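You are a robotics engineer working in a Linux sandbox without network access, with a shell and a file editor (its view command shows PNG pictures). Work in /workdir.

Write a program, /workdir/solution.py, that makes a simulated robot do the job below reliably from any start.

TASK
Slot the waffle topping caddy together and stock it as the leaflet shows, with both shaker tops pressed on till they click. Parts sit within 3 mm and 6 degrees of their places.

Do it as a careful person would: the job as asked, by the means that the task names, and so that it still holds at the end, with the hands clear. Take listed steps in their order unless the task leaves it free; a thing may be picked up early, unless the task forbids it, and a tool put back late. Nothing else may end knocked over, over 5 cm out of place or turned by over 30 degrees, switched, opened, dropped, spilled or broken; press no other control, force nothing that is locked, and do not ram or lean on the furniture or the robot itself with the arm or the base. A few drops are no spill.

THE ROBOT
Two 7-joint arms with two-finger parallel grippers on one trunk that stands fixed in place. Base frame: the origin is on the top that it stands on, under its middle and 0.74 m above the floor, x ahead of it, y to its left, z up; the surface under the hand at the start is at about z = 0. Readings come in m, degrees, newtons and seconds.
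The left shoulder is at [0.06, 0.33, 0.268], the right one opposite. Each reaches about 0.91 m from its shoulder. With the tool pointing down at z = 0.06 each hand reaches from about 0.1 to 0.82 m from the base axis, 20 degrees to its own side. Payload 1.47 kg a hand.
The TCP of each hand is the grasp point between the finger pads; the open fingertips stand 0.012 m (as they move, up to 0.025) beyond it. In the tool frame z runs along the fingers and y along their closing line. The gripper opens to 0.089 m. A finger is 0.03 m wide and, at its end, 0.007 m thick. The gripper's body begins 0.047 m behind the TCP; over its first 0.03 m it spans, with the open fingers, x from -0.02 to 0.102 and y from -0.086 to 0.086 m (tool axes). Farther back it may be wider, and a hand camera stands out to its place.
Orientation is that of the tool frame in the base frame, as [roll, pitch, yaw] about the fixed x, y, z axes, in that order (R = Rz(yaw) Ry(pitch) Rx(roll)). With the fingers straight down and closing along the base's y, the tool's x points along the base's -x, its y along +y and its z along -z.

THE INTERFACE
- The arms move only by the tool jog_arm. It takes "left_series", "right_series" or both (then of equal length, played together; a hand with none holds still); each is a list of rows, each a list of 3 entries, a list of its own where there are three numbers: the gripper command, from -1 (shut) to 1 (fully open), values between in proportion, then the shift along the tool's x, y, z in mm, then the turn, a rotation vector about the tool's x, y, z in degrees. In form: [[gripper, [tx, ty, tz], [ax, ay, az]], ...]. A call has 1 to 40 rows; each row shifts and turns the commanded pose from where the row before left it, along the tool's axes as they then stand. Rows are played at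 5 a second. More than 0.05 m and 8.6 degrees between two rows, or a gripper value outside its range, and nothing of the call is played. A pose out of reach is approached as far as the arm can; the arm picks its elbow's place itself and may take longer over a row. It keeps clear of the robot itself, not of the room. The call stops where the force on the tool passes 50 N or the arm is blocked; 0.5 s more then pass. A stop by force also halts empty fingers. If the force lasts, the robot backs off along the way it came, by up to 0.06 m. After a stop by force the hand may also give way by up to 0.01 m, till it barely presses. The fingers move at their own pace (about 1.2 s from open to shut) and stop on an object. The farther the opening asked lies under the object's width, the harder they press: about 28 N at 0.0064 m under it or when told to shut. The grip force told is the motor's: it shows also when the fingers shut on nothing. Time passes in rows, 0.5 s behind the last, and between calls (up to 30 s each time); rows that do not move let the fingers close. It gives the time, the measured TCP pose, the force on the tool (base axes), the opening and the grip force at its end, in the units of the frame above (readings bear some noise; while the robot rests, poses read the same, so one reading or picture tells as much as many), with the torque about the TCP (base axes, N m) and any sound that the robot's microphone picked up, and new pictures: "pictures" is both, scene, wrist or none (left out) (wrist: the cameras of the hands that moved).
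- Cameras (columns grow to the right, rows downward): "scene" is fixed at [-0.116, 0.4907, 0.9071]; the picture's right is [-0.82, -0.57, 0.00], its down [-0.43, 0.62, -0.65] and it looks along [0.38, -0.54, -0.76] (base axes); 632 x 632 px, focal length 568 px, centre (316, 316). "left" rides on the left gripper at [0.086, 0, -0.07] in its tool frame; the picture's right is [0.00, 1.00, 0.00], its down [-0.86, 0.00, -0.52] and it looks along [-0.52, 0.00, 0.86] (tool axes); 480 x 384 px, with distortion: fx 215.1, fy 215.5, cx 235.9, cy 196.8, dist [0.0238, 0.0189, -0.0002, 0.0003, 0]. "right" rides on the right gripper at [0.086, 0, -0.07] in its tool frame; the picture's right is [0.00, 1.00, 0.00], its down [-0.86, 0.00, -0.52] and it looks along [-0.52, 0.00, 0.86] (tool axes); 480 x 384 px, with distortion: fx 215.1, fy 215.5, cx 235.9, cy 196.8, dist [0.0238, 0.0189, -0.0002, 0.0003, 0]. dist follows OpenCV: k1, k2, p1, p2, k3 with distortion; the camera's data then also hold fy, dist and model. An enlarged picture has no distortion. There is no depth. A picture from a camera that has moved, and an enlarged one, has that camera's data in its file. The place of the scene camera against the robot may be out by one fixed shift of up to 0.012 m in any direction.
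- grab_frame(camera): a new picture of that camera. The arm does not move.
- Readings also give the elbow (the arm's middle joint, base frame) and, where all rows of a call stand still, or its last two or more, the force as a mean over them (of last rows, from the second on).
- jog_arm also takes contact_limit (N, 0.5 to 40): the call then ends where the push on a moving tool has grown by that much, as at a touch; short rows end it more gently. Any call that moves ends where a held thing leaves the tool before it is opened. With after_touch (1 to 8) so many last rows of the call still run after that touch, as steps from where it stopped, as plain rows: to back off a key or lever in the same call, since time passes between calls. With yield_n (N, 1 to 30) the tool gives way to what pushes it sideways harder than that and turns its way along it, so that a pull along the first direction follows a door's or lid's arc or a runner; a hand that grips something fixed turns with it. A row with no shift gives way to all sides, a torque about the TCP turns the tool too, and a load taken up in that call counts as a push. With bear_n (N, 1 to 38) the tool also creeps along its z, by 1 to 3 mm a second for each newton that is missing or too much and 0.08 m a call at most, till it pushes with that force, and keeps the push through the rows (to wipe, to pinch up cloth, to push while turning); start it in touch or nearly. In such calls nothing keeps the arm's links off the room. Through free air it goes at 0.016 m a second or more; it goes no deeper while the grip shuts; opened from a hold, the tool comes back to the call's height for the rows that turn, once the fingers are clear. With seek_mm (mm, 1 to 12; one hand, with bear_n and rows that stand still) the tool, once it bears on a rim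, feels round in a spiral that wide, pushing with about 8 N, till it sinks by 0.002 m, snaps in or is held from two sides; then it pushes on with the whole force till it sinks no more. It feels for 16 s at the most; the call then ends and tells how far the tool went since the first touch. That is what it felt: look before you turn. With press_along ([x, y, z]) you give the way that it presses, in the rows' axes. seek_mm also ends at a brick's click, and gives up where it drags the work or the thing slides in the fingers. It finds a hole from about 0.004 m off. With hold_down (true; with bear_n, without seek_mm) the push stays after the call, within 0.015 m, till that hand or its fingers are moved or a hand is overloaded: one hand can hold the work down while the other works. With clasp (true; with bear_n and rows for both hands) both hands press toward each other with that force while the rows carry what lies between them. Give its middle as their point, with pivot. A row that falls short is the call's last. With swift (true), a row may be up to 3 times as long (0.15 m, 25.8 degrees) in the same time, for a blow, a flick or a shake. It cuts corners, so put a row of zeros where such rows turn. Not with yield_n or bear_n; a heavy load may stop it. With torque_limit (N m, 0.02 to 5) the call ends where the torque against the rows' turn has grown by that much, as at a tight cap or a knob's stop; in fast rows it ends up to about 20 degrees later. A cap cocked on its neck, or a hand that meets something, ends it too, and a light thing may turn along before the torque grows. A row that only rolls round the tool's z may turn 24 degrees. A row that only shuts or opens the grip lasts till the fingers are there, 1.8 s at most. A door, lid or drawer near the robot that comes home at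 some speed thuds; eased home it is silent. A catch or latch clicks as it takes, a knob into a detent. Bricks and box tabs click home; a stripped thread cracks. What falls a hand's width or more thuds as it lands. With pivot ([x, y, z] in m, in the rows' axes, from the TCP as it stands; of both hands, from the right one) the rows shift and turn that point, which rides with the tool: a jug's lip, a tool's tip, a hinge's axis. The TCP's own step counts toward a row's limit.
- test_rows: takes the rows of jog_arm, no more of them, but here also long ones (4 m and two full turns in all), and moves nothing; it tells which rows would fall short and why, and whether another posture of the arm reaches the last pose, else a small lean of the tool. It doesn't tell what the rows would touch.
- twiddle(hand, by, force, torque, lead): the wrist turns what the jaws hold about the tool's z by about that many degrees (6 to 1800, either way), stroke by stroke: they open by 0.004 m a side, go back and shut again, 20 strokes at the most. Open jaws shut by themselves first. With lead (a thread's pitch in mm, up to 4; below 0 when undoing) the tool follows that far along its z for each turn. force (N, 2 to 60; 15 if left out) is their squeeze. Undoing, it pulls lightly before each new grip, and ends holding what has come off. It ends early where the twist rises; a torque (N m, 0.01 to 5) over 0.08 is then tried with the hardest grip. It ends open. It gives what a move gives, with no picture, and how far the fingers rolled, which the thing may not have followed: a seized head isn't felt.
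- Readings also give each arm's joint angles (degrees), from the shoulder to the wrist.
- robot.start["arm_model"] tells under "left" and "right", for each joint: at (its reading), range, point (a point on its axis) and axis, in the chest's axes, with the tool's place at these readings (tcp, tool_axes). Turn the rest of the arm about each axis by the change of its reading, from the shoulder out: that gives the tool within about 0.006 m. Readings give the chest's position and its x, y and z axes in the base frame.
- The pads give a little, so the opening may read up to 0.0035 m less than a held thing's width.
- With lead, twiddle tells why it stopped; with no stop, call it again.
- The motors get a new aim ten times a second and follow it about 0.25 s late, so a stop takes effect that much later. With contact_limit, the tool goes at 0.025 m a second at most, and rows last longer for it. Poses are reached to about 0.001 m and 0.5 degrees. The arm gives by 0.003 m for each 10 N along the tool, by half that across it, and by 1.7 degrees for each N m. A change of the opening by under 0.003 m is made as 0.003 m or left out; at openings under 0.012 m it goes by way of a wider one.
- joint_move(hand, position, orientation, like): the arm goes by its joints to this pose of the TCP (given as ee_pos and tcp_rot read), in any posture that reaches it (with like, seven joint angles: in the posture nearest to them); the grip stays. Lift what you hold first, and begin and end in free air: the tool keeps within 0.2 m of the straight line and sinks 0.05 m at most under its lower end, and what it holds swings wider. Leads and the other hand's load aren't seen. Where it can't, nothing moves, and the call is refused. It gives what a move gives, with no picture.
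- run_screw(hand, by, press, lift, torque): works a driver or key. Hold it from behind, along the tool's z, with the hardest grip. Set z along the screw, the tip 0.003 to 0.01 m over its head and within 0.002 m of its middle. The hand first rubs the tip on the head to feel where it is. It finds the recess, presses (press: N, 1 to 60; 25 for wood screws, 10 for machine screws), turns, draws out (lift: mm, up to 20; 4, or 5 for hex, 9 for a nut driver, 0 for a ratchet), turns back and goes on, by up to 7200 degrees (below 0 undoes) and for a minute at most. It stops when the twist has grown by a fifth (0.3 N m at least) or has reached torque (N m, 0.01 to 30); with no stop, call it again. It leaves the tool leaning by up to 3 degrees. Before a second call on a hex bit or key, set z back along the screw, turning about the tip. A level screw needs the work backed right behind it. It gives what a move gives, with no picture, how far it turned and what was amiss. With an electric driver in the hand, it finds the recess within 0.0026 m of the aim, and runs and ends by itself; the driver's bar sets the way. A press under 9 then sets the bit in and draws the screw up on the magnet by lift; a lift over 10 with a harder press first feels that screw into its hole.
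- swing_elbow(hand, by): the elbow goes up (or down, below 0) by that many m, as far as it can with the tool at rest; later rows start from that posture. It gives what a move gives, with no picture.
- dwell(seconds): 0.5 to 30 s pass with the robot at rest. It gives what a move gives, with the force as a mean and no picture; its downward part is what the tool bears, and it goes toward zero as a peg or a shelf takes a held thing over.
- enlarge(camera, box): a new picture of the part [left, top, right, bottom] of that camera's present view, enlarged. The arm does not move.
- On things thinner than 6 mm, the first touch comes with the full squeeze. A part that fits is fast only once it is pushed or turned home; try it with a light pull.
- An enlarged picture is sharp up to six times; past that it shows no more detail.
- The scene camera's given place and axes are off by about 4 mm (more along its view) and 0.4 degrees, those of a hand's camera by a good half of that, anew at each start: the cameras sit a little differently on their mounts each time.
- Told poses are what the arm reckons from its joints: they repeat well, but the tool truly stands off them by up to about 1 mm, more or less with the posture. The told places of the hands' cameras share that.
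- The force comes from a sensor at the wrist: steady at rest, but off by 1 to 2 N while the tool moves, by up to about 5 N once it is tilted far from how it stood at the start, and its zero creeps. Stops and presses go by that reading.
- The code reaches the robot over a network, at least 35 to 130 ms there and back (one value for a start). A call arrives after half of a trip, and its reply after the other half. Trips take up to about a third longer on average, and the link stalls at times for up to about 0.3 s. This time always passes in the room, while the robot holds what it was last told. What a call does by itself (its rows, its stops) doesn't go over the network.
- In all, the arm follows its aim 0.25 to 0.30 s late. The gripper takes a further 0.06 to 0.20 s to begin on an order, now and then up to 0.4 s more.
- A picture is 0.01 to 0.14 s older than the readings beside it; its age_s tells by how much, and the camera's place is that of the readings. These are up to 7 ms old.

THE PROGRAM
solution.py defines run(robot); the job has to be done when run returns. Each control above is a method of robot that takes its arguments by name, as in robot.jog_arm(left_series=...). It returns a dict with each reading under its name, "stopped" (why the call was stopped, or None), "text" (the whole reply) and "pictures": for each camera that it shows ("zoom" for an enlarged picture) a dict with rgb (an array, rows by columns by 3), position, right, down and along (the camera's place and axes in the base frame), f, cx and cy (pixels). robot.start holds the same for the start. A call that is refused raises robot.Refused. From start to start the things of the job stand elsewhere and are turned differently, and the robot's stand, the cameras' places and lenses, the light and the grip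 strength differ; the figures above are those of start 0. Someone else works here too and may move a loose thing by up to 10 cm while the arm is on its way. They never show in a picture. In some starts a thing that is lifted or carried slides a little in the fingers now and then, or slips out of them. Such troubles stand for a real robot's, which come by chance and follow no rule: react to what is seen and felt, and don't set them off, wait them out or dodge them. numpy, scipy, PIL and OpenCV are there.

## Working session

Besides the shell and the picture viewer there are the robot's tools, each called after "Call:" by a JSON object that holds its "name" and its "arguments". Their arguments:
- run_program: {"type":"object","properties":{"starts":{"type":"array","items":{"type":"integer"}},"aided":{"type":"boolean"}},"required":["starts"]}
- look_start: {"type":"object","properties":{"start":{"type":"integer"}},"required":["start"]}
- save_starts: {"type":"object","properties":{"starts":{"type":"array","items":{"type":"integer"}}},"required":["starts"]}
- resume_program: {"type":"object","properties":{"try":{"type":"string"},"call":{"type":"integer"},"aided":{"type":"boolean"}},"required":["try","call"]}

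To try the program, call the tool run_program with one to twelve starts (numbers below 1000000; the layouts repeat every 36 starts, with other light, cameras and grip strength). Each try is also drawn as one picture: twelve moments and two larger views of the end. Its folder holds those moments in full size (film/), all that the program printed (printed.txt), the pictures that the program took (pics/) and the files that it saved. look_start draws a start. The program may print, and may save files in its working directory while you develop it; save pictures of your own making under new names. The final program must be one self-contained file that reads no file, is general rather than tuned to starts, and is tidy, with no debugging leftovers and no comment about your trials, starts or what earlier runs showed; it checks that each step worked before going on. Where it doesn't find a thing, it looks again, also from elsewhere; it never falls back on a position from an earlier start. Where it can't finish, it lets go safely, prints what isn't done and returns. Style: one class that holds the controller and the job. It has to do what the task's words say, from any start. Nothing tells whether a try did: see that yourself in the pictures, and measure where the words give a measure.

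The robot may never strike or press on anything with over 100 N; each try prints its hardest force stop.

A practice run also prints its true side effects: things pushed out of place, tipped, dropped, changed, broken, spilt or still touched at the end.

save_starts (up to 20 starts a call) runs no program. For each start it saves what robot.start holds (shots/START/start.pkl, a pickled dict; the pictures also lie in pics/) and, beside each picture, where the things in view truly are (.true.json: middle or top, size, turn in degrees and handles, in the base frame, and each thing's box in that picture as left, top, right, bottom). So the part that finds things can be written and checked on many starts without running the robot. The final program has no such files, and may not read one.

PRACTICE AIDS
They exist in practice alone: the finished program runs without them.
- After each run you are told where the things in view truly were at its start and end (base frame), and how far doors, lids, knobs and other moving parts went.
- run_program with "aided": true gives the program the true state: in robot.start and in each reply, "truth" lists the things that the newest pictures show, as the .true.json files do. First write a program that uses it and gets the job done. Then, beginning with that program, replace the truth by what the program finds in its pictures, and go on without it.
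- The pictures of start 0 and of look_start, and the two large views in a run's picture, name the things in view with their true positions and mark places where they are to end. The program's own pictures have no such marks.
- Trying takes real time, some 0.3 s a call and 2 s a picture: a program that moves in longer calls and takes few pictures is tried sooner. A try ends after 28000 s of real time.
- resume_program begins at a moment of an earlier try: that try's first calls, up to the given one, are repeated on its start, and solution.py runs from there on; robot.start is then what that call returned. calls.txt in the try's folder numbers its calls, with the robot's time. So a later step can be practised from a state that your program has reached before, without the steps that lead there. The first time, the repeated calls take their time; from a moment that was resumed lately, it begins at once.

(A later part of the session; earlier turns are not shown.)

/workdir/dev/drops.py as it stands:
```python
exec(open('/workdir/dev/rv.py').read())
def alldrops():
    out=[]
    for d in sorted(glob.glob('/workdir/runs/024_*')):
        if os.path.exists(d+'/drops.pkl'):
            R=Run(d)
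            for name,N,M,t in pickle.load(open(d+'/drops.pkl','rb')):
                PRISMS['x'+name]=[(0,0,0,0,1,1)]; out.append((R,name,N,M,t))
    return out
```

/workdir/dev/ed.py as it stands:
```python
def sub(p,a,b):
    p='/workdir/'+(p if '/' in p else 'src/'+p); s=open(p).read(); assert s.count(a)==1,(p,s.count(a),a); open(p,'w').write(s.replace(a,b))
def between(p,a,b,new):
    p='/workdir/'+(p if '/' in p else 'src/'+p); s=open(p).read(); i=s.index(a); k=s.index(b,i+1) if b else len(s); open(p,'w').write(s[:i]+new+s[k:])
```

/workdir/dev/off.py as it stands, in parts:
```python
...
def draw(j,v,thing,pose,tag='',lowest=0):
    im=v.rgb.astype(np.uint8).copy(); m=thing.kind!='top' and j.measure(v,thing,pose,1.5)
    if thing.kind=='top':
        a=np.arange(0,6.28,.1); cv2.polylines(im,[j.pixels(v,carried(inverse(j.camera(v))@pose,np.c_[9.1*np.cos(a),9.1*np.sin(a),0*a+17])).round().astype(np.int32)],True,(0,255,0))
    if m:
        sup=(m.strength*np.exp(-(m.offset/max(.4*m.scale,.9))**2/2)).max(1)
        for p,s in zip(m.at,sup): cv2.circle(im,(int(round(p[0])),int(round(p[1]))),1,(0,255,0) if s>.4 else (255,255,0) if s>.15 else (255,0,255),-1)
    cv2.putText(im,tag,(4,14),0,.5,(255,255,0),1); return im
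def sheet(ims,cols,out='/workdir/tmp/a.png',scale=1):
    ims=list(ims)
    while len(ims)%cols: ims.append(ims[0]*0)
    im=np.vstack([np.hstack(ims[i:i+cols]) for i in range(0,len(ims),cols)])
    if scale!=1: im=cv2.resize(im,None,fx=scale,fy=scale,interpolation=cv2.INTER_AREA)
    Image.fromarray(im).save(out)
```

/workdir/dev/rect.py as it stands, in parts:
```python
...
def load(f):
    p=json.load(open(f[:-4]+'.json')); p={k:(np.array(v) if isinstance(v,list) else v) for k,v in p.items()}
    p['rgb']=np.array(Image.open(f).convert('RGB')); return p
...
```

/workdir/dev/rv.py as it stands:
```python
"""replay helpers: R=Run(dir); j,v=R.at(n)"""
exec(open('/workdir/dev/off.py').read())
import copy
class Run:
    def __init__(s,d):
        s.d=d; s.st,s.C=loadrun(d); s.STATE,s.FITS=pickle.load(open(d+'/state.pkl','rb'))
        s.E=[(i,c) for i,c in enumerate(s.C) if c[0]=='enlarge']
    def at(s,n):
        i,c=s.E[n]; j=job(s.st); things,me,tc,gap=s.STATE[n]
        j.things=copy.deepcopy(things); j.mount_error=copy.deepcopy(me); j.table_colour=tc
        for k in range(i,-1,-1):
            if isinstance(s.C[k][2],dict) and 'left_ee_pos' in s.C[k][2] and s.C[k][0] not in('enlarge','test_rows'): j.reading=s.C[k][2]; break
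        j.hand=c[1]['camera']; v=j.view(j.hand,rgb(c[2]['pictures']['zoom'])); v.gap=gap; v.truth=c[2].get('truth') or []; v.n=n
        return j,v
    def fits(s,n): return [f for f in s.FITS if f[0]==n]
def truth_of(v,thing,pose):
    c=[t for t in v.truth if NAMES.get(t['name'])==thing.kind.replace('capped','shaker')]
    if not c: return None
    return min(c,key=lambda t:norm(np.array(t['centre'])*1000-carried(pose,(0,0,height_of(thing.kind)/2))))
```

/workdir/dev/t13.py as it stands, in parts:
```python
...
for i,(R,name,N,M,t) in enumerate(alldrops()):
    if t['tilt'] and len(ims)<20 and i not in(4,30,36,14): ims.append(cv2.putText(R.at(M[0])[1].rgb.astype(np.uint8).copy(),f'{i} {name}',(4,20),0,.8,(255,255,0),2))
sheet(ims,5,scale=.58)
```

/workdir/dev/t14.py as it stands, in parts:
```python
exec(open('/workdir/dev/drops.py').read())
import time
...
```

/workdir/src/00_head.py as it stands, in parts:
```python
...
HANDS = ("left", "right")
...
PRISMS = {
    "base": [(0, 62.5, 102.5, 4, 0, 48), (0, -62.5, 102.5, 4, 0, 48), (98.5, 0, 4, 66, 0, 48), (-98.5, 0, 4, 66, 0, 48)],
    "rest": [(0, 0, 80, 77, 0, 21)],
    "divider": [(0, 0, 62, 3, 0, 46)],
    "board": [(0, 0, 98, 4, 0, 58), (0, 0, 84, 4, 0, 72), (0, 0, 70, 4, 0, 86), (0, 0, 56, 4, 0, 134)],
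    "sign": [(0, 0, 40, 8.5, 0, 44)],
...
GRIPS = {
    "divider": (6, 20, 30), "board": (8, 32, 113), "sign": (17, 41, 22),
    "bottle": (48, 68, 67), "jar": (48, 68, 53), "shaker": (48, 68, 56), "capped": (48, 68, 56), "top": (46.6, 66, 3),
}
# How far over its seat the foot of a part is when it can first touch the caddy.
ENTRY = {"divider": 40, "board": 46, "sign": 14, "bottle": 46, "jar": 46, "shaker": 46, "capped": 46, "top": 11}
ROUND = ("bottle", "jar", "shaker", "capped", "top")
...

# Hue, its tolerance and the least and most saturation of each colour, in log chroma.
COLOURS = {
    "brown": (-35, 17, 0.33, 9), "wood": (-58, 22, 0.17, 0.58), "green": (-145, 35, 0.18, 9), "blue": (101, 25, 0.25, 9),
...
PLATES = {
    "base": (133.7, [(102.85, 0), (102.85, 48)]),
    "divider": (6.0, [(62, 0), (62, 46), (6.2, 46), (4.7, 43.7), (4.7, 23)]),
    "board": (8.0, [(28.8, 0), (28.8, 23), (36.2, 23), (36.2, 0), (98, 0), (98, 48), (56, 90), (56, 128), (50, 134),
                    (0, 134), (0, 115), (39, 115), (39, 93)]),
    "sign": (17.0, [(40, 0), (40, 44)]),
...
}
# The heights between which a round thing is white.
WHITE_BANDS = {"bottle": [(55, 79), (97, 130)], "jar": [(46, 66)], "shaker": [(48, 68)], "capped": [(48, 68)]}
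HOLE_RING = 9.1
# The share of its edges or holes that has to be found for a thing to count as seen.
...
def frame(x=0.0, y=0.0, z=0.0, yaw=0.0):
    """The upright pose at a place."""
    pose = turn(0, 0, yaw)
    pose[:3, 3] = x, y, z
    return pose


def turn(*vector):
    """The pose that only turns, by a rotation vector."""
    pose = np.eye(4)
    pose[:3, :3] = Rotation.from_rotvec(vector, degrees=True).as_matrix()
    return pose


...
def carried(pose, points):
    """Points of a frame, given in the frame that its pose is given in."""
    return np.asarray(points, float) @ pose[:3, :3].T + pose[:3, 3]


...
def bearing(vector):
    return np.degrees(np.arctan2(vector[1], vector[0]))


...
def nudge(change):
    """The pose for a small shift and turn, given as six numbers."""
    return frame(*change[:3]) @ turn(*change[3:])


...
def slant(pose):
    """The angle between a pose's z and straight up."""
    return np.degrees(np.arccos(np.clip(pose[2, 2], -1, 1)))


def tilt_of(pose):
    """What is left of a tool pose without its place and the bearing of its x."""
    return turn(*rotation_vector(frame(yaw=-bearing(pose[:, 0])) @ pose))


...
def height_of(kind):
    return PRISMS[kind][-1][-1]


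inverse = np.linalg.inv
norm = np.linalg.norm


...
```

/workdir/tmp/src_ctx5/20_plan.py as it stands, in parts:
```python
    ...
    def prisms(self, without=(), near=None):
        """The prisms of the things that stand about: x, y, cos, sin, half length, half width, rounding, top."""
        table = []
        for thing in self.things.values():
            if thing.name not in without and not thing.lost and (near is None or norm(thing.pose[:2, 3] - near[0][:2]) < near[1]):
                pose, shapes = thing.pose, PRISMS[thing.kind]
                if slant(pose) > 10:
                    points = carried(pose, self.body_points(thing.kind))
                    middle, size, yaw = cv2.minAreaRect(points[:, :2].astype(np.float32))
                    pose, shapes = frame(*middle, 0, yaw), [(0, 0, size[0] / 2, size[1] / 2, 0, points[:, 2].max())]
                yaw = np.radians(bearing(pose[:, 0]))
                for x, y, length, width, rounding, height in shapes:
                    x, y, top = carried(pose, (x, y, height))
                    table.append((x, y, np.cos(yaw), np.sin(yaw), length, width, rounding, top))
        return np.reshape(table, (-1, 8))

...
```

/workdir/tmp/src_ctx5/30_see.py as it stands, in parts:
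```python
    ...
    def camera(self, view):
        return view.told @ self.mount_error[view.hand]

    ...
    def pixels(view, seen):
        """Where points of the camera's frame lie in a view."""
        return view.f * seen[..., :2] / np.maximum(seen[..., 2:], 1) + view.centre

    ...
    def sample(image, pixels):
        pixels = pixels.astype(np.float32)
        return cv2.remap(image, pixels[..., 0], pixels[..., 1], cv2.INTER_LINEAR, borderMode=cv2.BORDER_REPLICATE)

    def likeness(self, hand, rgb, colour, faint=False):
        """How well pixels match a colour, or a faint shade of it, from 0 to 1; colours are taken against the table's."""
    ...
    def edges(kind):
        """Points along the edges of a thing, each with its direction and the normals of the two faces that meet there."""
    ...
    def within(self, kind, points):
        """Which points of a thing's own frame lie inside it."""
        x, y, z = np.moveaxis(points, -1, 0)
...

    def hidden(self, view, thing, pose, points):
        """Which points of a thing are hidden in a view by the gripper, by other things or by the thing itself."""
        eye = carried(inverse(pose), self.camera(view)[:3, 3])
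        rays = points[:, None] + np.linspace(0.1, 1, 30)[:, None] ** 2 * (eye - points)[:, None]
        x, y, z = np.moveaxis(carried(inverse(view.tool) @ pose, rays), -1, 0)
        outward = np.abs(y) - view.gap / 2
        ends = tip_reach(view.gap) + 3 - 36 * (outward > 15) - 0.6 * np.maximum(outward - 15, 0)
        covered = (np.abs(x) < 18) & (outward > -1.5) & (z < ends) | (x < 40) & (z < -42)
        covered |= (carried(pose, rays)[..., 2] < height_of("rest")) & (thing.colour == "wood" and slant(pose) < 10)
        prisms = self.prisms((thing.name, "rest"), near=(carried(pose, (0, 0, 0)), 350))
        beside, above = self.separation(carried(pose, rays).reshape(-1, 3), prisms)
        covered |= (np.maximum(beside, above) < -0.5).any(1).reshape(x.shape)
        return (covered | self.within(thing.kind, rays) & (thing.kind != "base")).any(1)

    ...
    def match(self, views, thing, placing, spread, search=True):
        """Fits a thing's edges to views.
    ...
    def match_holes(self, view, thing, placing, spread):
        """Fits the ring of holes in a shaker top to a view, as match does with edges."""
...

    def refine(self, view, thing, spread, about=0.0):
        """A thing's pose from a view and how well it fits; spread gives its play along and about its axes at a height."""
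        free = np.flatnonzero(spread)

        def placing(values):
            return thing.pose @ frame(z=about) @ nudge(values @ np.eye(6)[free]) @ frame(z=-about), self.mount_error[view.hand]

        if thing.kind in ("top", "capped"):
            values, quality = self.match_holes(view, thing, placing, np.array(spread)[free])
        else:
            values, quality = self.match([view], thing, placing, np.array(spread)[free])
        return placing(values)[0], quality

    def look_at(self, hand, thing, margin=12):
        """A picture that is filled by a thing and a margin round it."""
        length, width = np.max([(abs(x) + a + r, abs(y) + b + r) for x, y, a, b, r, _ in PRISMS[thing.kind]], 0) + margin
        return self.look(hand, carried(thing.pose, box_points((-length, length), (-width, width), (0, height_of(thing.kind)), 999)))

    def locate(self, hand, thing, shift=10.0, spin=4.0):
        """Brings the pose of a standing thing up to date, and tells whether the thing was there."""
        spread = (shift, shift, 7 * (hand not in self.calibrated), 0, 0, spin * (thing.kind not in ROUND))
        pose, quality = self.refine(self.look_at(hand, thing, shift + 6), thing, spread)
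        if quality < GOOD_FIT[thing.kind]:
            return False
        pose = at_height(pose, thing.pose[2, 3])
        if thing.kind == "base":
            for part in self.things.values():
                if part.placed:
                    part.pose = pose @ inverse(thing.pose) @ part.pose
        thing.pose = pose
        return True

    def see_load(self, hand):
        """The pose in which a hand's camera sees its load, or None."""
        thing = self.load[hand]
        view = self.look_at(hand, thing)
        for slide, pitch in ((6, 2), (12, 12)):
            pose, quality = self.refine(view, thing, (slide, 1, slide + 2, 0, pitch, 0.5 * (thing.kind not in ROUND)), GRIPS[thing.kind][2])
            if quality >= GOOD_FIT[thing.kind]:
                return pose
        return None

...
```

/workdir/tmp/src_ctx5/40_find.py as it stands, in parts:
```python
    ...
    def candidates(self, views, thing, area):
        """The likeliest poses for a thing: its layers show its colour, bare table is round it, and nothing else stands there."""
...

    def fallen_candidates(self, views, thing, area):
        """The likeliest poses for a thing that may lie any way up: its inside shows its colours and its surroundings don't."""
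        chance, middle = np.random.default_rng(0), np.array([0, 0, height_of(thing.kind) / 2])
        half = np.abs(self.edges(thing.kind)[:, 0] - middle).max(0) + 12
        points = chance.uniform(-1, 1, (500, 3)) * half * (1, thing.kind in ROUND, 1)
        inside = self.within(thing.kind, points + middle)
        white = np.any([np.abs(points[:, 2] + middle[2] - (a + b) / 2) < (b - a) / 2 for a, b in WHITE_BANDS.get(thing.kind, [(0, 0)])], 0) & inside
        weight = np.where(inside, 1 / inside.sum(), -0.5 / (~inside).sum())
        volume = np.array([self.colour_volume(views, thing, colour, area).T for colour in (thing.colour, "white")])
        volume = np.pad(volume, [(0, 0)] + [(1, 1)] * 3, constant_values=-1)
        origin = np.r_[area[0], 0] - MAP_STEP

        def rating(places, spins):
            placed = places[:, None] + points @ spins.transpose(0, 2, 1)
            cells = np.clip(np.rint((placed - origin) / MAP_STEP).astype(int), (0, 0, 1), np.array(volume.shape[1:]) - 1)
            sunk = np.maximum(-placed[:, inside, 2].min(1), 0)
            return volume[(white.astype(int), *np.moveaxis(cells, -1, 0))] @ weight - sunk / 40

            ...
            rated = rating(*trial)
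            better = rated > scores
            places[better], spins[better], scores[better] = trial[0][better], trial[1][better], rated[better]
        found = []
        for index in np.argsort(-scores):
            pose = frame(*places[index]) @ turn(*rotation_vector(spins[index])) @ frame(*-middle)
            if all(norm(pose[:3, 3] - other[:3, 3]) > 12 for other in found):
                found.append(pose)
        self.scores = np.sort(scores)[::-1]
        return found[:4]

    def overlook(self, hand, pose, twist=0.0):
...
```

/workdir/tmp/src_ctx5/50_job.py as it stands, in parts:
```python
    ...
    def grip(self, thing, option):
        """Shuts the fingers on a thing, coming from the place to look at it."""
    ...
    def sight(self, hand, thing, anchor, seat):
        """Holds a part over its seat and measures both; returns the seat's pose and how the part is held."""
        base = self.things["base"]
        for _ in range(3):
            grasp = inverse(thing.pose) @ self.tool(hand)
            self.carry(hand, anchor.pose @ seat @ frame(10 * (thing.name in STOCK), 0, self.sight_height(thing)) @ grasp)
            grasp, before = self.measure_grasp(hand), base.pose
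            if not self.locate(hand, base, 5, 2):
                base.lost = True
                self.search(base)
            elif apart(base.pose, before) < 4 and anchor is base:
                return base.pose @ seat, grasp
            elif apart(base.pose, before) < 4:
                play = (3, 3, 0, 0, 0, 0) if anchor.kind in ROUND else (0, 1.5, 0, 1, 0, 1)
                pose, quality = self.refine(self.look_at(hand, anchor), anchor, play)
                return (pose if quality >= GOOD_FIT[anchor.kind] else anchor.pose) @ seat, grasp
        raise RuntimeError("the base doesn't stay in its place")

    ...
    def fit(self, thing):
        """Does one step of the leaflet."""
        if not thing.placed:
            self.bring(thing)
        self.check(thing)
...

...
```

```bash
cd /workdir && time python dev/t14.py 2>&1 | cut -c1-150; sed -n '/#3[5-9] /,/#42 /p' runs/023_start70/log.txt | cut -c1-170 | head -30
```

```text
0 board tilt 90 | s1.23 n2 [-1  1  4] t91 | fit [-2  0  0] t89 [np.float64(0.42), np.float64(0.45), np.float64(0.13)] 2s 1s
1 blueberry ja tilt 0 | s0.52 n3 [-2  0 13] t174 | fit [-2  1 -7] t180 [np.float64(0.37), np.float64(0.28), np.float64(0.37)] 2s 0s
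2 strawberry b tilt 90 | s0.99 n3 [ 0  0 10] t79 | fit [-1  2  4] t90 [np.float64(0.46), np.float64(0.47), np.float64(0.38)] 2s 0s
3 sugar shaker tilt 90 | s1.03 n4 [-3  2 13] t95 | fit [-1  1  2] t89 [np.float64(0.35), np.float64(0.48), np.float64(0.31)] 2s 0s
4 cinnamon sha tilt 90 | s0.78 n4 [-6  1  6] t86 | fit [-1  1  1] t94 [np.float64(0.43), np.float64(0.44), np.float64(0.32)] 2s 0s
6 sign tilt 0 | s1.05 n2 [-1  2  4] t25 | fit [-1  1  1] t180 [np.float64(0.43), np.float64(0.43), np.float64(0.43)] 2s 0s
7 first divide tilt 0 | s1.12 n4 [ 1 -2  4] t12 | fit [0 0 0] t1 [np.float64(0.51), np.float64(0.48), np.float64(0.48)] 2s 0s
8 second divid tilt 0 | s1.08 n2 [ 0 -1  5] t13 | fit [0 0 0] t0 [np.float64(0.6), np.float64(0.57), np.float64(0.57)] 2s 1s
9 board tilt 90 | s1.32 n2 [-1 -1  3] t91 | fit [0 0 0] t90 [np.float64(0.53), np.float64(0.53), np.float64(0.14)] 2s 1s
11 sign tilt 0 | s1.00 n2 [1 1 6] t31 | fit [ 0 -2  7] t153 [np.float64(0.12), np.float64(0.14), np.float64(0.11)] 2s 0s
12 first divide tilt 0 | s1.22 n2 [2 0 7] t10 | fit [ 0  0 -3] t0 [np.float64(0.62), np.float64(0.59), np.float64(0.59)] 2s 0s
13 second divid tilt 0 | s1.18 n2 [0 1 1] t10 | fit [ 1  0 -1] t180 [np.float64(0.6), np.float64(0.61), np.float64(0.61)] 2s 1s
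14 board tilt 90 | s1.34 n4 [-1  0  5] t89 | fit [ 1  0 -1] t90 [np.float64(0.49), np.float64(0.54), np.float64(0.14)] 2s 1s
15 blueberry ja tilt 0 | s0.51 n4 [ 1 -4 13] t167 | fit [ 1 -4  1] t5 [np.float64(0.31), np.float64(0.22), np.float64(0.32)] 2s 1s
16 strawberry b tilt 46 | s0.39 n4 [14  3  6] t50 | fit [ 29   8 -28] t135 [np.float64(0.22), np.float64(0.27), np.float64(0.52)] 2s 0s
17 sprinkles ja tilt 0 | s0.41 n3 [-1 -6 15] t162 | fit [0 0 0] t1 [np.float64(0.17), np.float64(0.14), np.float64(0.31)] 2s 1s
18 second divid tilt 0 | s1.13 n2 [1 1 4] t9 | fit [ 0 -1 -1] t0 [np.float64(0.57), np.float64(0.54), np.float64(0.54)] 2s 0s
19 board tilt 86 | s1.20 n4 [ 0 -2  3] t88 | fit [1 0 0] t85 [np.float64(0.55), np.float64(0.55), np.float64(0.14)] 2s 1s
20 blueberry ja tilt 90 | s0.83 n2 [2 3 8] t83 | fit [0 0 0] t88 [np.float64(0.39), np.float64(0.39), np.float64(0.34)] 2s 0s
21 strawberry b tilt 99 | s0.93 n2 [-1 -1  8] t85 | fit [-1  0  0] t100 [np.float64(0.45), np.float64(0.45), np.float64(0.3)] 2s 0s
22 second divid tilt 17 | s0.95 n2 [ 0 -2  0] t21 | fit [ 0 -2 -1] t17 [np.float64(0.44), np.float64(0.4), np.float64(0.4)] 2s 0s
23 board tilt 93 | s1.28 n4 [0 0 4] t92 | fit [ 0 -1 -1] t93 [np.float64(0.36), np.float64(0.4), np.float64(0.09)] 2s 1s
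24 blueberry ja tilt 90 | s0.74 n3 [ 2 -1  9] t91 | fit [ 1  0 -2] t89 [np.float64(0.32), np.float64(0.33), np.float64(0.28)] 2s 0s
25 sprinkles ja tilt 0 | s0.46 n3 [-1 -4 13] t165 | fit [1 1 1] t0 [np.float64(0.26), np.float64(0.15), np.float64(0.34)] 2s 1s
26 sugar shaker tilt 90 | s1.00 n4 [-4 -2  9] t82 | fit [-1 -1 -1] t90 [np.float64(0.37), np.float64(0.27), np.float64(0.28)] 2s 0s
27 cinnamon sha tilt 0 | s0.53 n4 [ 0 -1  9] t175 | fit [  0  -1 -11] t179 [np.float64(0.39), np.float64(0.4), np.float64(0.37)] 2s 0s
28 blueberry ja tilt 0 | s0.51 n2 [ 1  1 14] t172 | fit [0 0 1] t0 [np.float64(0.39), np.float64(0.39), np.float64(0.44)] 2s 0s
29 strawberry b tilt 90 | s0.99 n2 [ 1 -2  6] t83 | fit [ 1  1 -2] t88 [np.float64(0.47), np.float64(0.47), np.float64(0.31)] 2s 0s
30 caramel bott tilt 90 | s0.77 n3 [ 2  0 10] t81 | fit [1 1 2] t84 [np.float64(0.26), np.float64(0.28), np.float64(0.2)] 2s 0s
31 sugar shaker tilt 90 | s0.87 n4 [ 1 -7 12] t86 | fit [0 0 0] t90 [np.float64(0.48), np.float64(0.46), np.float64(0.31)] 2s 0s
32 sign tilt 0 | s1.07 n2 [3 1 7] t28 | fit [5 1 1] t168 [np.float64(0.27), np.float64(0.33), np.float64(0.27)] 2s 0s
35 sign tilt 90 | s1.16 n2 [-1  0  5] t101 | fit [-1  0  0] t87 [np.float64(0.5), np.float64(0.5), np.float64(0.49)] 2s 0s
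36 sugar shaker tilt 39 | s0.99 n4 [1 3 3] t33 | fit [-3  6 -4] t145 [np.float64(0.42), np.float64(0.44), np.float64(0.44)] 2s 0s
37 cinnamon sha tilt 90 | s0.83 n3 [ 3  3 11] t83 | fit [ 0 -1 -2] t89 [np.float64(0.36), np.float64(0.36), np.float64(0.26)] 2s 0s
39 sign tilt 0 | s1.08 n2 [ 2 -3  7] t31 | fit [ 3 -5 -2] t164 [np.float64(0.19), np.float64(0.19), np.float64(0.21)] 2s 0s
125  #36 r see second shaker top q1.00 d [-0.4, -0.9, 0.0] [0.0, 0.0, 0.0] err [0.2, 0.1, 0.5]
127  #37 r see second shaker top q1.00 d [-0.0, -0.1, 0.0] [0.0, 0.0, 0.0] err [0.2, 0.2, 0.5]
136  #38 r held second shaker top q0.00 d [0.0, 0.0, 0.0] [-0.0, -0.0, -0.0] err [0.2, -0.4, 0.5]
136  #38 r held second shaker top q0.00 d [0.0, 0.0, 0.0] [-0.0, -0.0, -0.0] err [0.2, -0.4, 0.5]
137   LOW False [12, 12, 33, 56, 56, 77, 89, 89, 89, 79, 72, 72, 40, 15, 15, 12, 12, 12, 35, 35, 35, 20, 12, 12, 12, 12, 12, 12, 14]
146   lower 35 4 STOP after 13.9 foot 0.1
158 CHOOSE first divider ('right', 4.5, 180, 'lean', 0) [185.0, -141.0]
158  #39 r see first divider q0.93 d [2.1, 0.4, 0.0] [0.0, 0.0, -0.2] err [0.2, -0.3, -0.0] 0.2
161  #40 r see first divider q0.92 d [-0.2, 0.0, 0.0] [0.0, 0.0, 0.0] err [0.4, -0.2, 0.0] 0.2
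168   LOW True [33, 33, 39, 71, 103, 135, 151, 151, 151, 135, 103, 71, 60, 60, 60, 60, 60, 60]
175  #41 r held first divider q0.89 d [-0.9, -0.0, 0.1] [-0.0, -0.0, -0.1] err [-0.4, -0.5, -0.7] 0.0
175  #42 r see base q0.76 d [-0.1, -0.4, 0.0] [0.0, 0.0, 0.0] err [-0.6, -0.3, 0.0] -0.1
real	1m32.206s
user	1m53.236s
sys	0m8.298s
```

```bash
cd /workdir && grep CHOOSE runs/023_start70/log.txt | head -2; grep -n "held first shaker top" runs/023_start70/log.txt | cut -c1-60; cat > tmp/q.py <<'E'
exec(open('/workdir/dev/drops.py').read())
R=Run('/workdir/runs/023_start70'); ims=[R.at(38)[1].rgb.astype(np.uint8)]
for i,(R,name,N,M,t) in enumerate(alldrops()):
    if 'top' in name: print(i,R.d[-7:],t['centre'],t['tilt'])
    if i in(16,36,35,11,39,22,23) or 'top' in name: ims.append(cv2.putText(R.at(M[1])[1].rgb.astype(np.uint8).copy(),f'{i} {name}',(4,20),0,.8,(255,255,0),2))
sheet(ims,5,scale=.65)
E
python tmp/q.py
```

```text
125 CHOOSE second shaker top ('right', 12.9, 0, 'lean', -20) [192.0, -379.0]
158 CHOOSE first divider ('right', 4.5, 180, 'lean', 0) [185.0, -141.0]
175:594  #113 r held first shaker top q1.00 d [-0.7, 0.5, -0
177:612  #114 r held first shaker top q1.00 d [-1.0, -0.2, -
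5 start61 [0.36, -0.076, 0.009] 180
10 start62 [0.228, -0.148, 0.009] 0
33 start68 [0.414, 0.015, 0.009] 180
34 start68 [0.485, -0.334, 0.009] 0
38 start69 [0.327, -0.226, 0.009] 0
```

View /workdir/tmp/a.png

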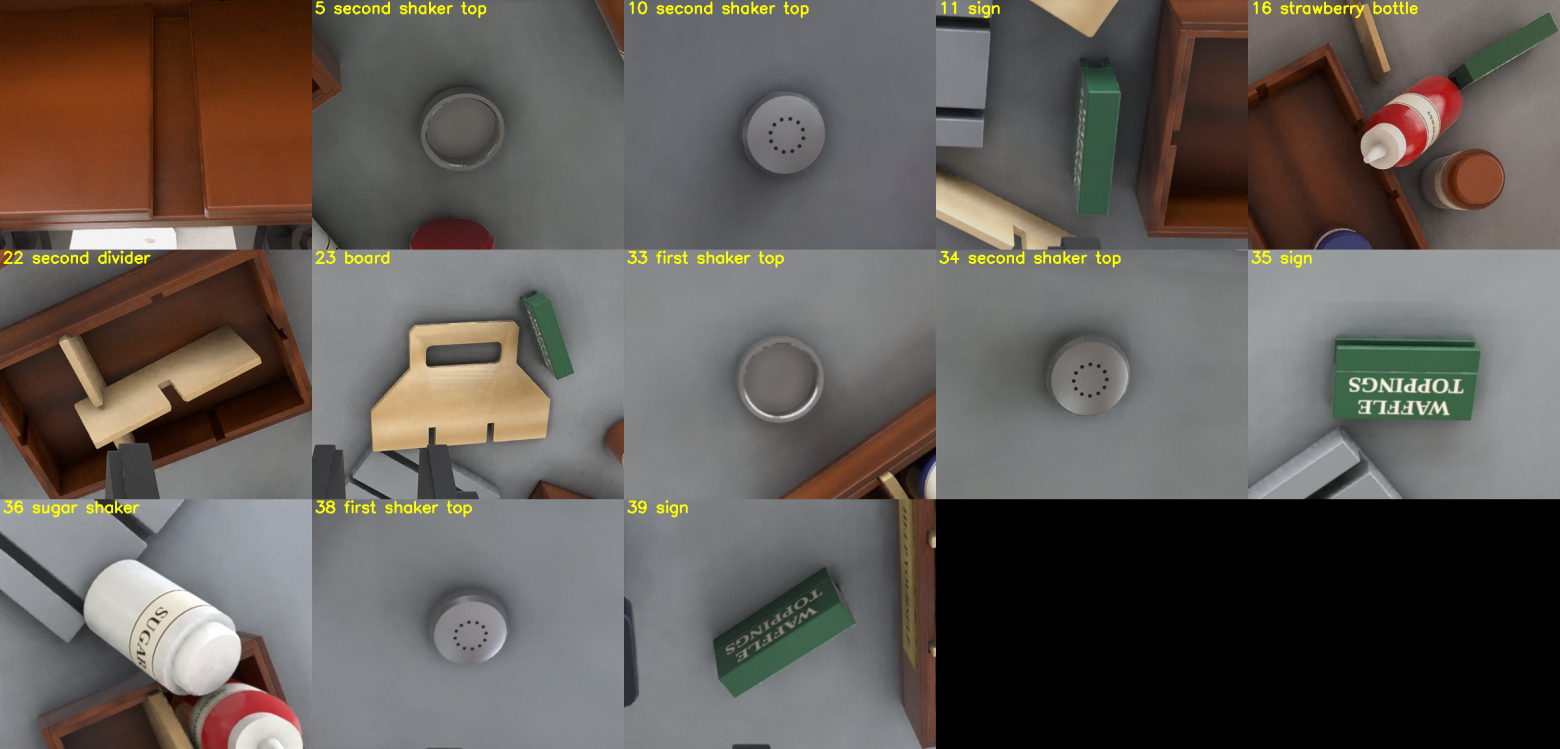

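```bash
cd /workdir && cat > tmp/e.py <<'E'
exec(open('/workdir/dev/ed.py').read())
# ---------------- head
sub('00_head.py','''# How far over its seat''','''# How a fallen thing is held: its width, the opening on the way to it, how far the fingertips pass the grip's middle,
# the tool's leans, and the grips, each as x and z of its middle and its turn against an upright grip.
SIDE_LEANS = (-45, -55, -65, -75, -85, -155, -165)
SIDE_GRIPS = {
    "divider": (57.3, 59.7, 0.5, [-83], [(33.35, 40, (0, 0, 90)), (-33.35, 40, (0, 0, 90))]),
    "board": (19, 31, 3.2, [0], [(0, 124.5, (90, 0, 0)), (0, 124.5, (-90, 0, 0))]),
    "sign": (80, 89, 2.5, [-70, -76], [(0, 26, (0, 0, 90))]),
    "bottle": (48, 60, 8, SIDE_LEANS, [(0, z, (0, 0, 0)) for z in (48, 68)]),
    "top": (46.6, 60, 4, SIDE_LEANS, [(0, z, (0, 0, 0)) for z in (4, 17)]),
    **dict.fromkeys(("jar", "shaker", "capped"), (48, 60, 8, SIDE_LEANS, [(0, z, (0, 0, 0)) for z in (24, 40, 56)])),
}
# How far over its seat''')
sub('00_head.py','''
# Hue, its tolerance''','''# From where a place is viewed all round, in a frame whose x points away from the shoulder.
VIEWPOINTS = [(-40, 170), (130, 110), (0, 0), (130, -110), (-40, -170)]

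# Hue, its tolerance''')
between('00_head.py','# The heights between which','HOLE_RING','''# The heights between which a thing is white or bears white letters.
WHITE_BANDS = {"bottle": [(55, 79), (97, 130)], "jar": [(46, 66)], "shaker": [(48, 68)], "capped": [(48, 68)], "sign": [(33, 40)]}
''')
sub('00_head.py','''def tilt_of(pose):''','''def fallen(pose):
    return slant(pose) > 10


def tilt_of(pose):''')
sub('00_head.py','''    return PRISMS[kind][-1][-1]
''','''    return PRISMS[kind][-1][-1]


def middle_of(thing):
    return carried(thing.pose, (0, 0, height_of(thing.kind) / 2))
''')
sub('20_plan.py','if slant(pose) > 10:','if fallen(pose):')
sub('30_see.py','slant(pose) < 10)','not fallen(pose))')
# ---------------- see
between('30_see.py','    def refine(','    def look_at(','''    def refine(self, views, thing, spread, pivot):
        """A thing's pose from views and how well it fits; spread gives its play along and about the axes of a pivot."""
        free = np.flatnonzero(spread)

        def placing(values):
            return pivot @ nudge(values @ np.eye(6)[free]) @ inverse(pivot) @ thing.pose, self.mount_error[views[0].hand]

        if thing.kind in ("top", "capped") and len(views) == 1 and not fallen(thing.pose):
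            values, quality = self.match_holes(views[0], thing, placing, np.array(spread)[free])
        else:
            values, quality = self.match(views, thing, placing, np.array(spread)[free], search=len(free) < 6)
        return placing(values)[0], quality

''')
sub('30_see.py','''        """Brings the pose of a standing thing up to date, and tells whether the thing was there."""
        spread = (shift, shift, 7 * (hand not in self.calibrated), 0, 0, spin * (thing.kind not in ROUND))
        pose, quality = self.refine(self.look_at(hand, thing, shift + 6), thing, spread)
''','''        """Brings the pose of a thing that may have been shifted up to date, and tells whether the thing was there."""
        spread = (shift, shift, 7 * (hand not in self.calibrated), 0, 0, spin * (thing.kind not in ROUND or fallen(thing.pose)))
        pivot = frame(*middle_of(thing), bearing(thing.pose[:, int(thing.kind in ROUND)]))
        pose, quality = self.refine([self.look_at(hand, thing, shift + 6)], thing, spread, pivot)
''')
sub('30_see.py','''        view = self.look_at(hand, thing)
        for slide, pitch in ((6, 2), (12, 12)):
            pose, quality = self.refine(view, thing, (slide, 1, slide + 2, 0, pitch, 0.5 * (thing.kind not in ROUND)), GRIPS[thing.kind][2])
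''','''        view, pivot = self.look_at(hand, thing), thing.pose @ frame(z=GRIPS[thing.kind][2])
        for slide, pitch in ((6, 2), (12, 12)):
            pose, quality = self.refine([view], thing, (slide, 1, slide + 2, 0, pitch, 0.5 * (thing.kind not in ROUND)), pivot)
''')
sub('50_job.py','self.refine(self.look_at(hand, anchor), anchor, play)','self.refine([self.look_at(hand, anchor)], anchor, play, anchor.pose)')
# ---------------- find
between('40_find.py','    def fallen_candidates(','        volume = np.array([self.colour_volume','''    def probes(self, kind, count):
        """Points in and round a thing, in its own frame, which of them lie inside it, and which of those in a white band."""
        corners = self.edges(kind)[:, 0]
        points = np.random.default_rng(0).uniform(corners.min(0) - 12, corners.max(0) + 12, (count, 3)) * (1, kind in ROUND, 1)
        inside = self.within(kind, points)
        return points, inside, inside & np.any([(low < points[:, 2]) & (points[:, 2] < high) for low, high in WHITE_BANDS.get(kind, [])], 0)

    def fallen_candidates(self, views, thing, area):
        """The likeliest poses for a thing that may lie any way up: its inside shows its colours and its surroundings don't."""
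        chance, middle = np.random.default_rng(0), np.array([0, 0, height_of(thing.kind) / 2])
        points, inside, white = self.probes(thing.kind, 500)
        weight = np.where(inside, 1 / inside.sum(), -0.5 / (~inside).sum())
''')
sub('40_find.py','placed = places[:, None] + points @','placed = places[:, None] + (points - middle) @')
sub('40_find.py','''        self.scores = np.sort(scores)[::-1]
        return found[:4]
''','''        return found[:3]

    def colour_fit(self, views, thing):
        """The share of a thing's skin that shows the colour that it should."""
        points, inside, white = self.probes(thing.kind, 2500)
        agreement = [0]
        for view in views:
            near_side = np.sign(carried(inverse(thing.pose), view.told[:3, 3])[1])
            skin = points[inside] + (0, near_side * (PLATES[thing.kind][0] / 2 if thing.kind in PLATES else 0), 0)
            rgb = self.sample(view.rgb, self.pixels(view, carried(inverse(self.camera(view)) @ thing.pose, skin))[None])[0]
            right = np.abs(self.likeness(view.hand, rgb, thing.colour) - white[inside] * (thing.colour != "white"))
            agreement.extend(right[~self.hidden(view, thing, thing.pose, skin)])
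        return np.mean(agreement)

    @staticmethod
    def levelled(thing):
        """A thing's pose turned about its middle until it stands or lies level."""
        pose, middle = thing.pose, middle_of(thing)
        up = max([*pose[:3, :3].T, *-pose[:3, :3].T], key=lambda axis: axis[2])
        return frame(*middle) @ turn(*np.degrees(np.cross(up, (0, 0, 1))) / np.sinc(np.arccos(min(up[2], 1)) / np.pi)) @ frame(*-middle) @ pose

    def examine(self, views, thing, guesses):
        """Gives a thing the pose that fits close views best, starting from guesses, and tells how well it fits."""
        fits = []
        for thing.pose in guesses:
            for spread, bonus in (((6, 6, 8, 0, 0, 0), 0), ((8,) * 6, 1), ((3, 3, 4, 0, 0, 2), 1.1)):
                if bonus > 1:
                    thing.pose = self.levelled(thing)
                pose, quality = self.refine(views, thing, spread, frame(*middle_of(thing)))
                thing.pose = pose @ frame(yaw=bearing(-pose[2]) * (thing.kind in ROUND))
                fits.append((bonus and bonus * quality * self.colour_fit(views, thing) * (1 + pose[2, 2] / 12), thing.pose,quality))
        self.fits=fits
        score, thing.pose,_ = max(fits, key=lambda fit: fit[0])
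        return score
''')
E
python tmp/e.py
cat > dev/t14.py <<'E'
exec(open('/workdir/dev/drops.py').read())
import time
ims=[]; known={}; sel=[int(a) for a in sys.argv[1:]]
if os.path.exists('/workdir/tmp/known.pkl'): known=pickle.load(open('/workdir/tmp/known.pkl','rb'))
def scene(R,name,N,M):
    j,_=R.at(N[0]); V=[R.at(n)[1] for n in N]; W=[R.at(n)[1] for n in M]; th=j.things[name]
    for h in HANDS: j.things[h+' arm'].colour='white'
    for o in list(j.things.values()):
        if o.kind[0]=='x':
            if (R.d,o.name) in known: o.kind,o.pose=known[R.d,o.name]
            else: del j.things[o.name]
    T=np.zeros((431,243),np.uint8); T[5:425,38:215]=1; j.bare_table=4*cv2.distanceTransform(T,cv2.DIST_L2,5)
    return j,V,W,th
for i,(R,name,N,M,t) in enumerate(alldrops() if 't14' in sys.argv[0] else []):
    if sel and i not in sel: continue
    j,V,W,th=scene(R,name,N,M)
    x,y=th.pose[:2,3]; area=((x-240,y-240),(x+240,y+240)); t0=time.time()
    S=j.candidates(V,th,area)
    P=j.fallen_candidates(V,th,area) if th.kind!='top' else S[:1]; t1=time.time()
    def d(p): return f"{np.round(carried(p,(0,0,height_of(th.kind)/2))-np.array(t['centre'])*1000).astype(int)} t{slant(p):.0f}"
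    sq=[]
    for th.pose in S:
        if norm(middle_of(th)[:2]-np.array(t['centre'][:2])*1000)<60:
            sq.append(' '.join(f"{j.refine(w,th,(12,12,0,0,0,5*(th.kind in PLATES)),th.pose)[1]:.2f}" for w in([W[len(W)//2]],W)))
    h=j.edges(th.kind)[:,0,2].max(); t1=time.time()
    s=j.examine(W,th,P[:2]+[P[0]@frame(z=h)@turn(0,180,0)])
    p=th.pose; known[R.d,name]=(th.kind,p)
    print(i,name[:12],'tilt',t['tilt'],sq,'| fit',d(p),f'{s:.2f}',' '.join(f'{f[0]:.2f}/{slant(f[1]):.0f}' for f in j.fits if f[0]),f'{time.time()-t1:.0f}s',flush=True)
    ims.append(draw(j,W[0],th,p,f'{i}'))
if ims: pickle.dump(known,open('/workdir/tmp/known.pkl','wb')); sheet(ims[:12],4,scale=.7)
E
time python dev/t14.py
```

```text
0 board tilt 90 ['0.05 0.03'] | fit [-2  0 -1] t90 0.44 0.42/89 0.44/90 0.42/89 0.44/90 0.08/91 0.09/90 2s
1 blueberry ja tilt 0 ['0.46 0.33'] | fit [-2  1  1] t0 0.39 0.26/180 0.29/180 0.15/173 0.19/180 0.37/1 0.39/0 2s
2 strawberry b tilt 90 ['0.20 0.12', '0.20 0.10'] | fit [-1  2  4] t90 0.46 0.42/90 0.46/90 0.42/92 0.46/90 0.14/89 0.14/90 2s
3 sugar shaker tilt 90 ['0.23 0.15', '0.26 0.17'] | fit [-1  0  2] t90 0.46 0.39/89 0.42/90 0.29/97 0.42/90 0.43/92 0.46/90 2s
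4 cinnamon sha tilt 90 ['0.21 0.15', '0.16 0.13'] | fit [-1  1  0] t90 0.39 0.36/94 0.39/90 0.36/94 0.39/90 0.13/89 0.14/90 2s
5 second shake tilt 180 ['0.08 0.43', '0.00 0.08'] | fit [-3  0 -2] t0 0.46 0.44/10 0.46/0 0.35/176 0.37/180 1s
6 sign tilt 0 ['0.51 0.42', '0.22 0.17', '0.05 0.06'] | fit [-1  1  1] t0 0.31 0.19/170 0.24/180 0.14/35 0.31/0 0.18/10 0.31/0 1s
7 first divide tilt 0 ['0.53 0.50'] | fit [0 0 0] t0 0.60 0.55/1 0.60/0 0.43/179 0.46/180 0.43/179 0.46/180 2s
8 second divid tilt 0 ['0.27 0.12'] | fit [0 0 0] t0 0.69 0.65/0 0.69/0 0.52/179 0.48/180 0.52/179 0.48/180 3s
9 board tilt 90 ['0.08 0.04', '0.03 0.03'] | fit [0 0 0] t90 0.52 0.52/90 0.34/90 0.50/90 0.32/90 0.09/90 0.07/90 2s
10 second shake tilt 0 ['1.00 0.39', '0.00 0.05'] | fit [ 0  1 -2] t0 0.35 0.34/3 0.35/0 0.20/179 0.23/180 1s
11 sign tilt 0 ['0.37 0.46', '0.18 0.17', '0.05 0.06'] | fit [0 0 0] t0 0.31 0.12/157 0.23/180 0.19/167 0.23/180 0.10/23 0.31/0 2s
12 first divide tilt 0 ['0.71 0.39'] | fit [ 0  0 -3] t0 0.74 0.67/0 0.74/0 0.54/180 0.58/180 0.54/180 0.58/180 2s
13 second divid tilt 0 ['0.64 0.52'] | fit [ 1  0 -1] t0 0.70 0.63/0 0.70/0 0.54/180 0.57/180 0.54/180 0.57/180 2s
14 board tilt 90 ['0.05 0.03'] | fit [ 1  0 -1] t90 0.58 0.49/90 0.55/90 0.54/90 0.58/90 0.09/90 0.10/90 2s
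15 blueberry ja tilt 0 [] | fit [ 0 -1 -7] t180 0.25 0.10/9 0.10/0 0.20/174 0.25/180 0.12/168 0.14/180 1s
16 strawberry b tilt 46 [] | fit [ 29   8 -28] t135 0.17 0.14/42 0.09/0 0.11/21 0.11/0 0.17/135 0.10/90 1s
17 sprinkles ja tilt 0 ['0.46 0.35'] | fit [0 0 1] t0 0.39 0.12/166 0.15/180 0.07/166 0.09/180 0.26/3 0.39/0 2s
18 second divid tilt 0 ['0.67 0.52'] | fit [ 0 -1 -1] t0 0.68 0.62/0 0.68/0 0.49/180 0.53/180 0.49/180 0.53/180 2s
19 board tilt 86 ['0.07 0.03'] | fit [1 0 0] t85 0.52 0.52/85 0.28/90 0.47/85 0.22/90 0.09/95 0.06/90 2s
20 blueberry ja tilt 90 [] | fit [ 0  1 -1] t90 0.31 0.31/88 0.31/90 0.31/88 0.31/90 0.14/88 0.14/90 2s
21 strawberry b tilt 99 [] | fit [-1  0  0] t100 0.40 0.29/90 0.32/90 0.40/100 0.31/90 0.06/101 0.08/90 2s
22 second divid tilt 17 ['0.26 0.12'] | fit [ 0 -2 -1] t17 0.46 0.46/17 0.18/0 0.36/163 0.15/180 0.36/163 0.14/180 2s
23 board tilt 93 ['0.04 0.02', '0.05 0.04'] | fit [ 0 -1 -1] t93 0.40 0.39/93 0.29/90 0.40/93 0.29/90 0.07/87 0.06/90 2s
24 blueberry ja tilt 90 ['0.16 0.11', '0.12 0.07'] | fit [ 1  1 -2] t90 0.30 0.27/90 0.30/90 0.26/91 0.30/90 0.14/87 0.15/90 1s
25 sprinkles ja tilt 0 ['0.40 0.30'] | fit [1 0 1] t0 0.36 0.25/179 0.28/180 0.12/172 0.11/180 0.34/0 0.36/0 2s
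26 sugar shaker tilt 90 ['0.17 0.14', '0.16 0.10'] | fit [ 1  0 -1] t90 0.42 0.28/82 0.34/90 0.25/99 0.34/90 0.38/91 0.42/90 1s
27 cinnamon sha tilt 0 ['0.53 0.38'] | fit [ 0 -1  0] t0 0.35 0.26/179 0.26/180 0.12/162 0.12/180 0.31/0 0.35/0 1s
28 blueberry ja tilt 0 ['0.43 0.39'] | fit [0 0 1] t0 0.48 0.25/179 0.28/180 0.14/171 0.29/180 0.44/0 0.48/0 1s
29 strawberry b tilt 90 ['0.16 0.13'] | fit [ 1  1 -2] t88 0.41 0.41/88 0.41/90 0.41/88 0.41/90 0.12/84 0.11/90 1s
30 caramel bott tilt 90 ['0.17 0.12'] | fit [ 1  0 -2] t90 0.28 0.27/88 0.28/90 0.26/89 0.28/90 0.08/88 0.09/90 2s
31 sugar shaker tilt 90 ['0.24 0.16'] | fit [0 0 0] t90 0.40 0.37/90 0.40/90 0.38/92 0.40/90 0.31/91 0.33/90 2s
32 sign tilt 0 ['0.50 0.36', '0.19 0.15', '0.10 0.19'] | fit [1 0 2] t0 0.29 0.19/169 0.23/180 0.10/32 0.29/0 0.18/11 0.29/0 2s
33 first shaker tilt 180 ['0.00 0.44', '0.00 0.06'] | fit [-1  0  2] t6 0.54 0.54/6 0.53/0 0.48/177 0.53/180 1s
34 second shake tilt 0 ['1.00 0.33', '0.00 0.06'] | fit [ 1  1 -3] t0 0.37 0.34/3 0.37/0 0.24/177 0.29/180 1s
35 sign tilt 90 ['0.33 0.15', '0.07 0.07', '0.06 0.07'] | fit [-1  0  0] t90 0.41 0.40/87 0.41/90 0.36/93 0.37/90 1s
36 sugar shaker tilt 39 ['0.25 0.16', '0.16 0.20'] | fit [0 0 4] t35 0.34 0.34/35 0.18/0 0.32/146 0.10/180 0.33/144 0.11/180 2s
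37 cinnamon sha tilt 90 ['0.17 0.08'] | fit [ 0 -1 -2] t90 0.35 0.31/89 0.35/90 0.24/81 0.35/90 0.12/87 0.14/90 1s
38 first shaker tilt 0 ['1.00 0.30'] | fit [ 0  0 -3] t0 0.41 0.36/2 0.41/0 0.27/180 0.29/180 1s
39 sign tilt 0 ['0.28 0.24', '0.12 0.11', '0.15 0.10'] | fit [ 1  0 -1] t0 0.18 0.08/155 0.14/180 0.08/21 0.16/0 0.08/25 0.18/0 2s
real	2m43.062s
user	3m33.608s
sys	0m8.562s
```

```bash
cd /workdir && cat > tmp/e.py <<'E'
exec(open('/workdir/dev/ed.py').read())
sub('40_find.py','(6, 6, 8, 0, 0, 0)','(10, 10, 12, 0, 0, 0)')
sub('dev/t14.py','P[:2]+[P[0]@frame(z=h)@turn(0,180,0)]','P[:2]+[p@frame(z=h)@turn(0,180,0) for p in P[:2]]')
E
python tmp/e.py; python dev/t14.py 2 3 26 31 36 15 16 12
```

```text
2 strawberry b tilt 90 ['0.20 0.12', '0.20 0.10'] | fit [-1  2  4] t90 0.46 0.42/90 0.46/90 0.42/92 0.46/90 0.14/89 0.14/90 0.14/89 0.14/90 2s
3 sugar shaker tilt 90 ['0.23 0.15', '0.26 0.17'] | fit [-1  0  2] t90 0.46 0.40/89 0.42/90 0.29/97 0.42/90 0.43/92 0.46/90 0.36/90 0.40/90 2s
12 first divide tilt 0 ['0.71 0.39'] | fit [ 0  0 -3] t0 0.74 0.67/0 0.74/0 0.54/180 0.58/180 0.54/180 0.58/180 0.67/0 0.74/0 2s
15 blueberry ja tilt 0 [] | fit [ 0 -1  1] t0 0.33 0.14/10 0.21/0 0.24/179 0.26/180 0.12/168 0.15/180 0.30/1 0.33/0 2s
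16 strawberry b tilt 46 [] | fit [ 0 -7  4] t45 0.16 0.16/38 0.08/0 0.16/45 0.05/90 0.09/134 0.10/90 0.05/131 0.08/90 2s
26 sugar shaker tilt 90 ['0.17 0.14', '0.16 0.10'] | fit [ 1  0 -1] t90 0.42 0.28/82 0.34/90 0.25/99 0.34/90 0.38/91 0.42/90 0.24/79 0.42/90 2s
31 sugar shaker tilt 90 ['0.24 0.16'] | fit [0 0 0] t90 0.40 0.37/90 0.40/90 0.38/92 0.40/90 0.31/91 0.33/90 0.30/91 0.33/90 2s
36 sugar shaker tilt 39 ['0.25 0.16', '0.16 0.20'] | fit [0 0 4] t35 0.34 0.34/35 0.18/0 0.32/146 0.11/180 0.33/144 0.11/180 0.28/31 0.15/0 2s
```

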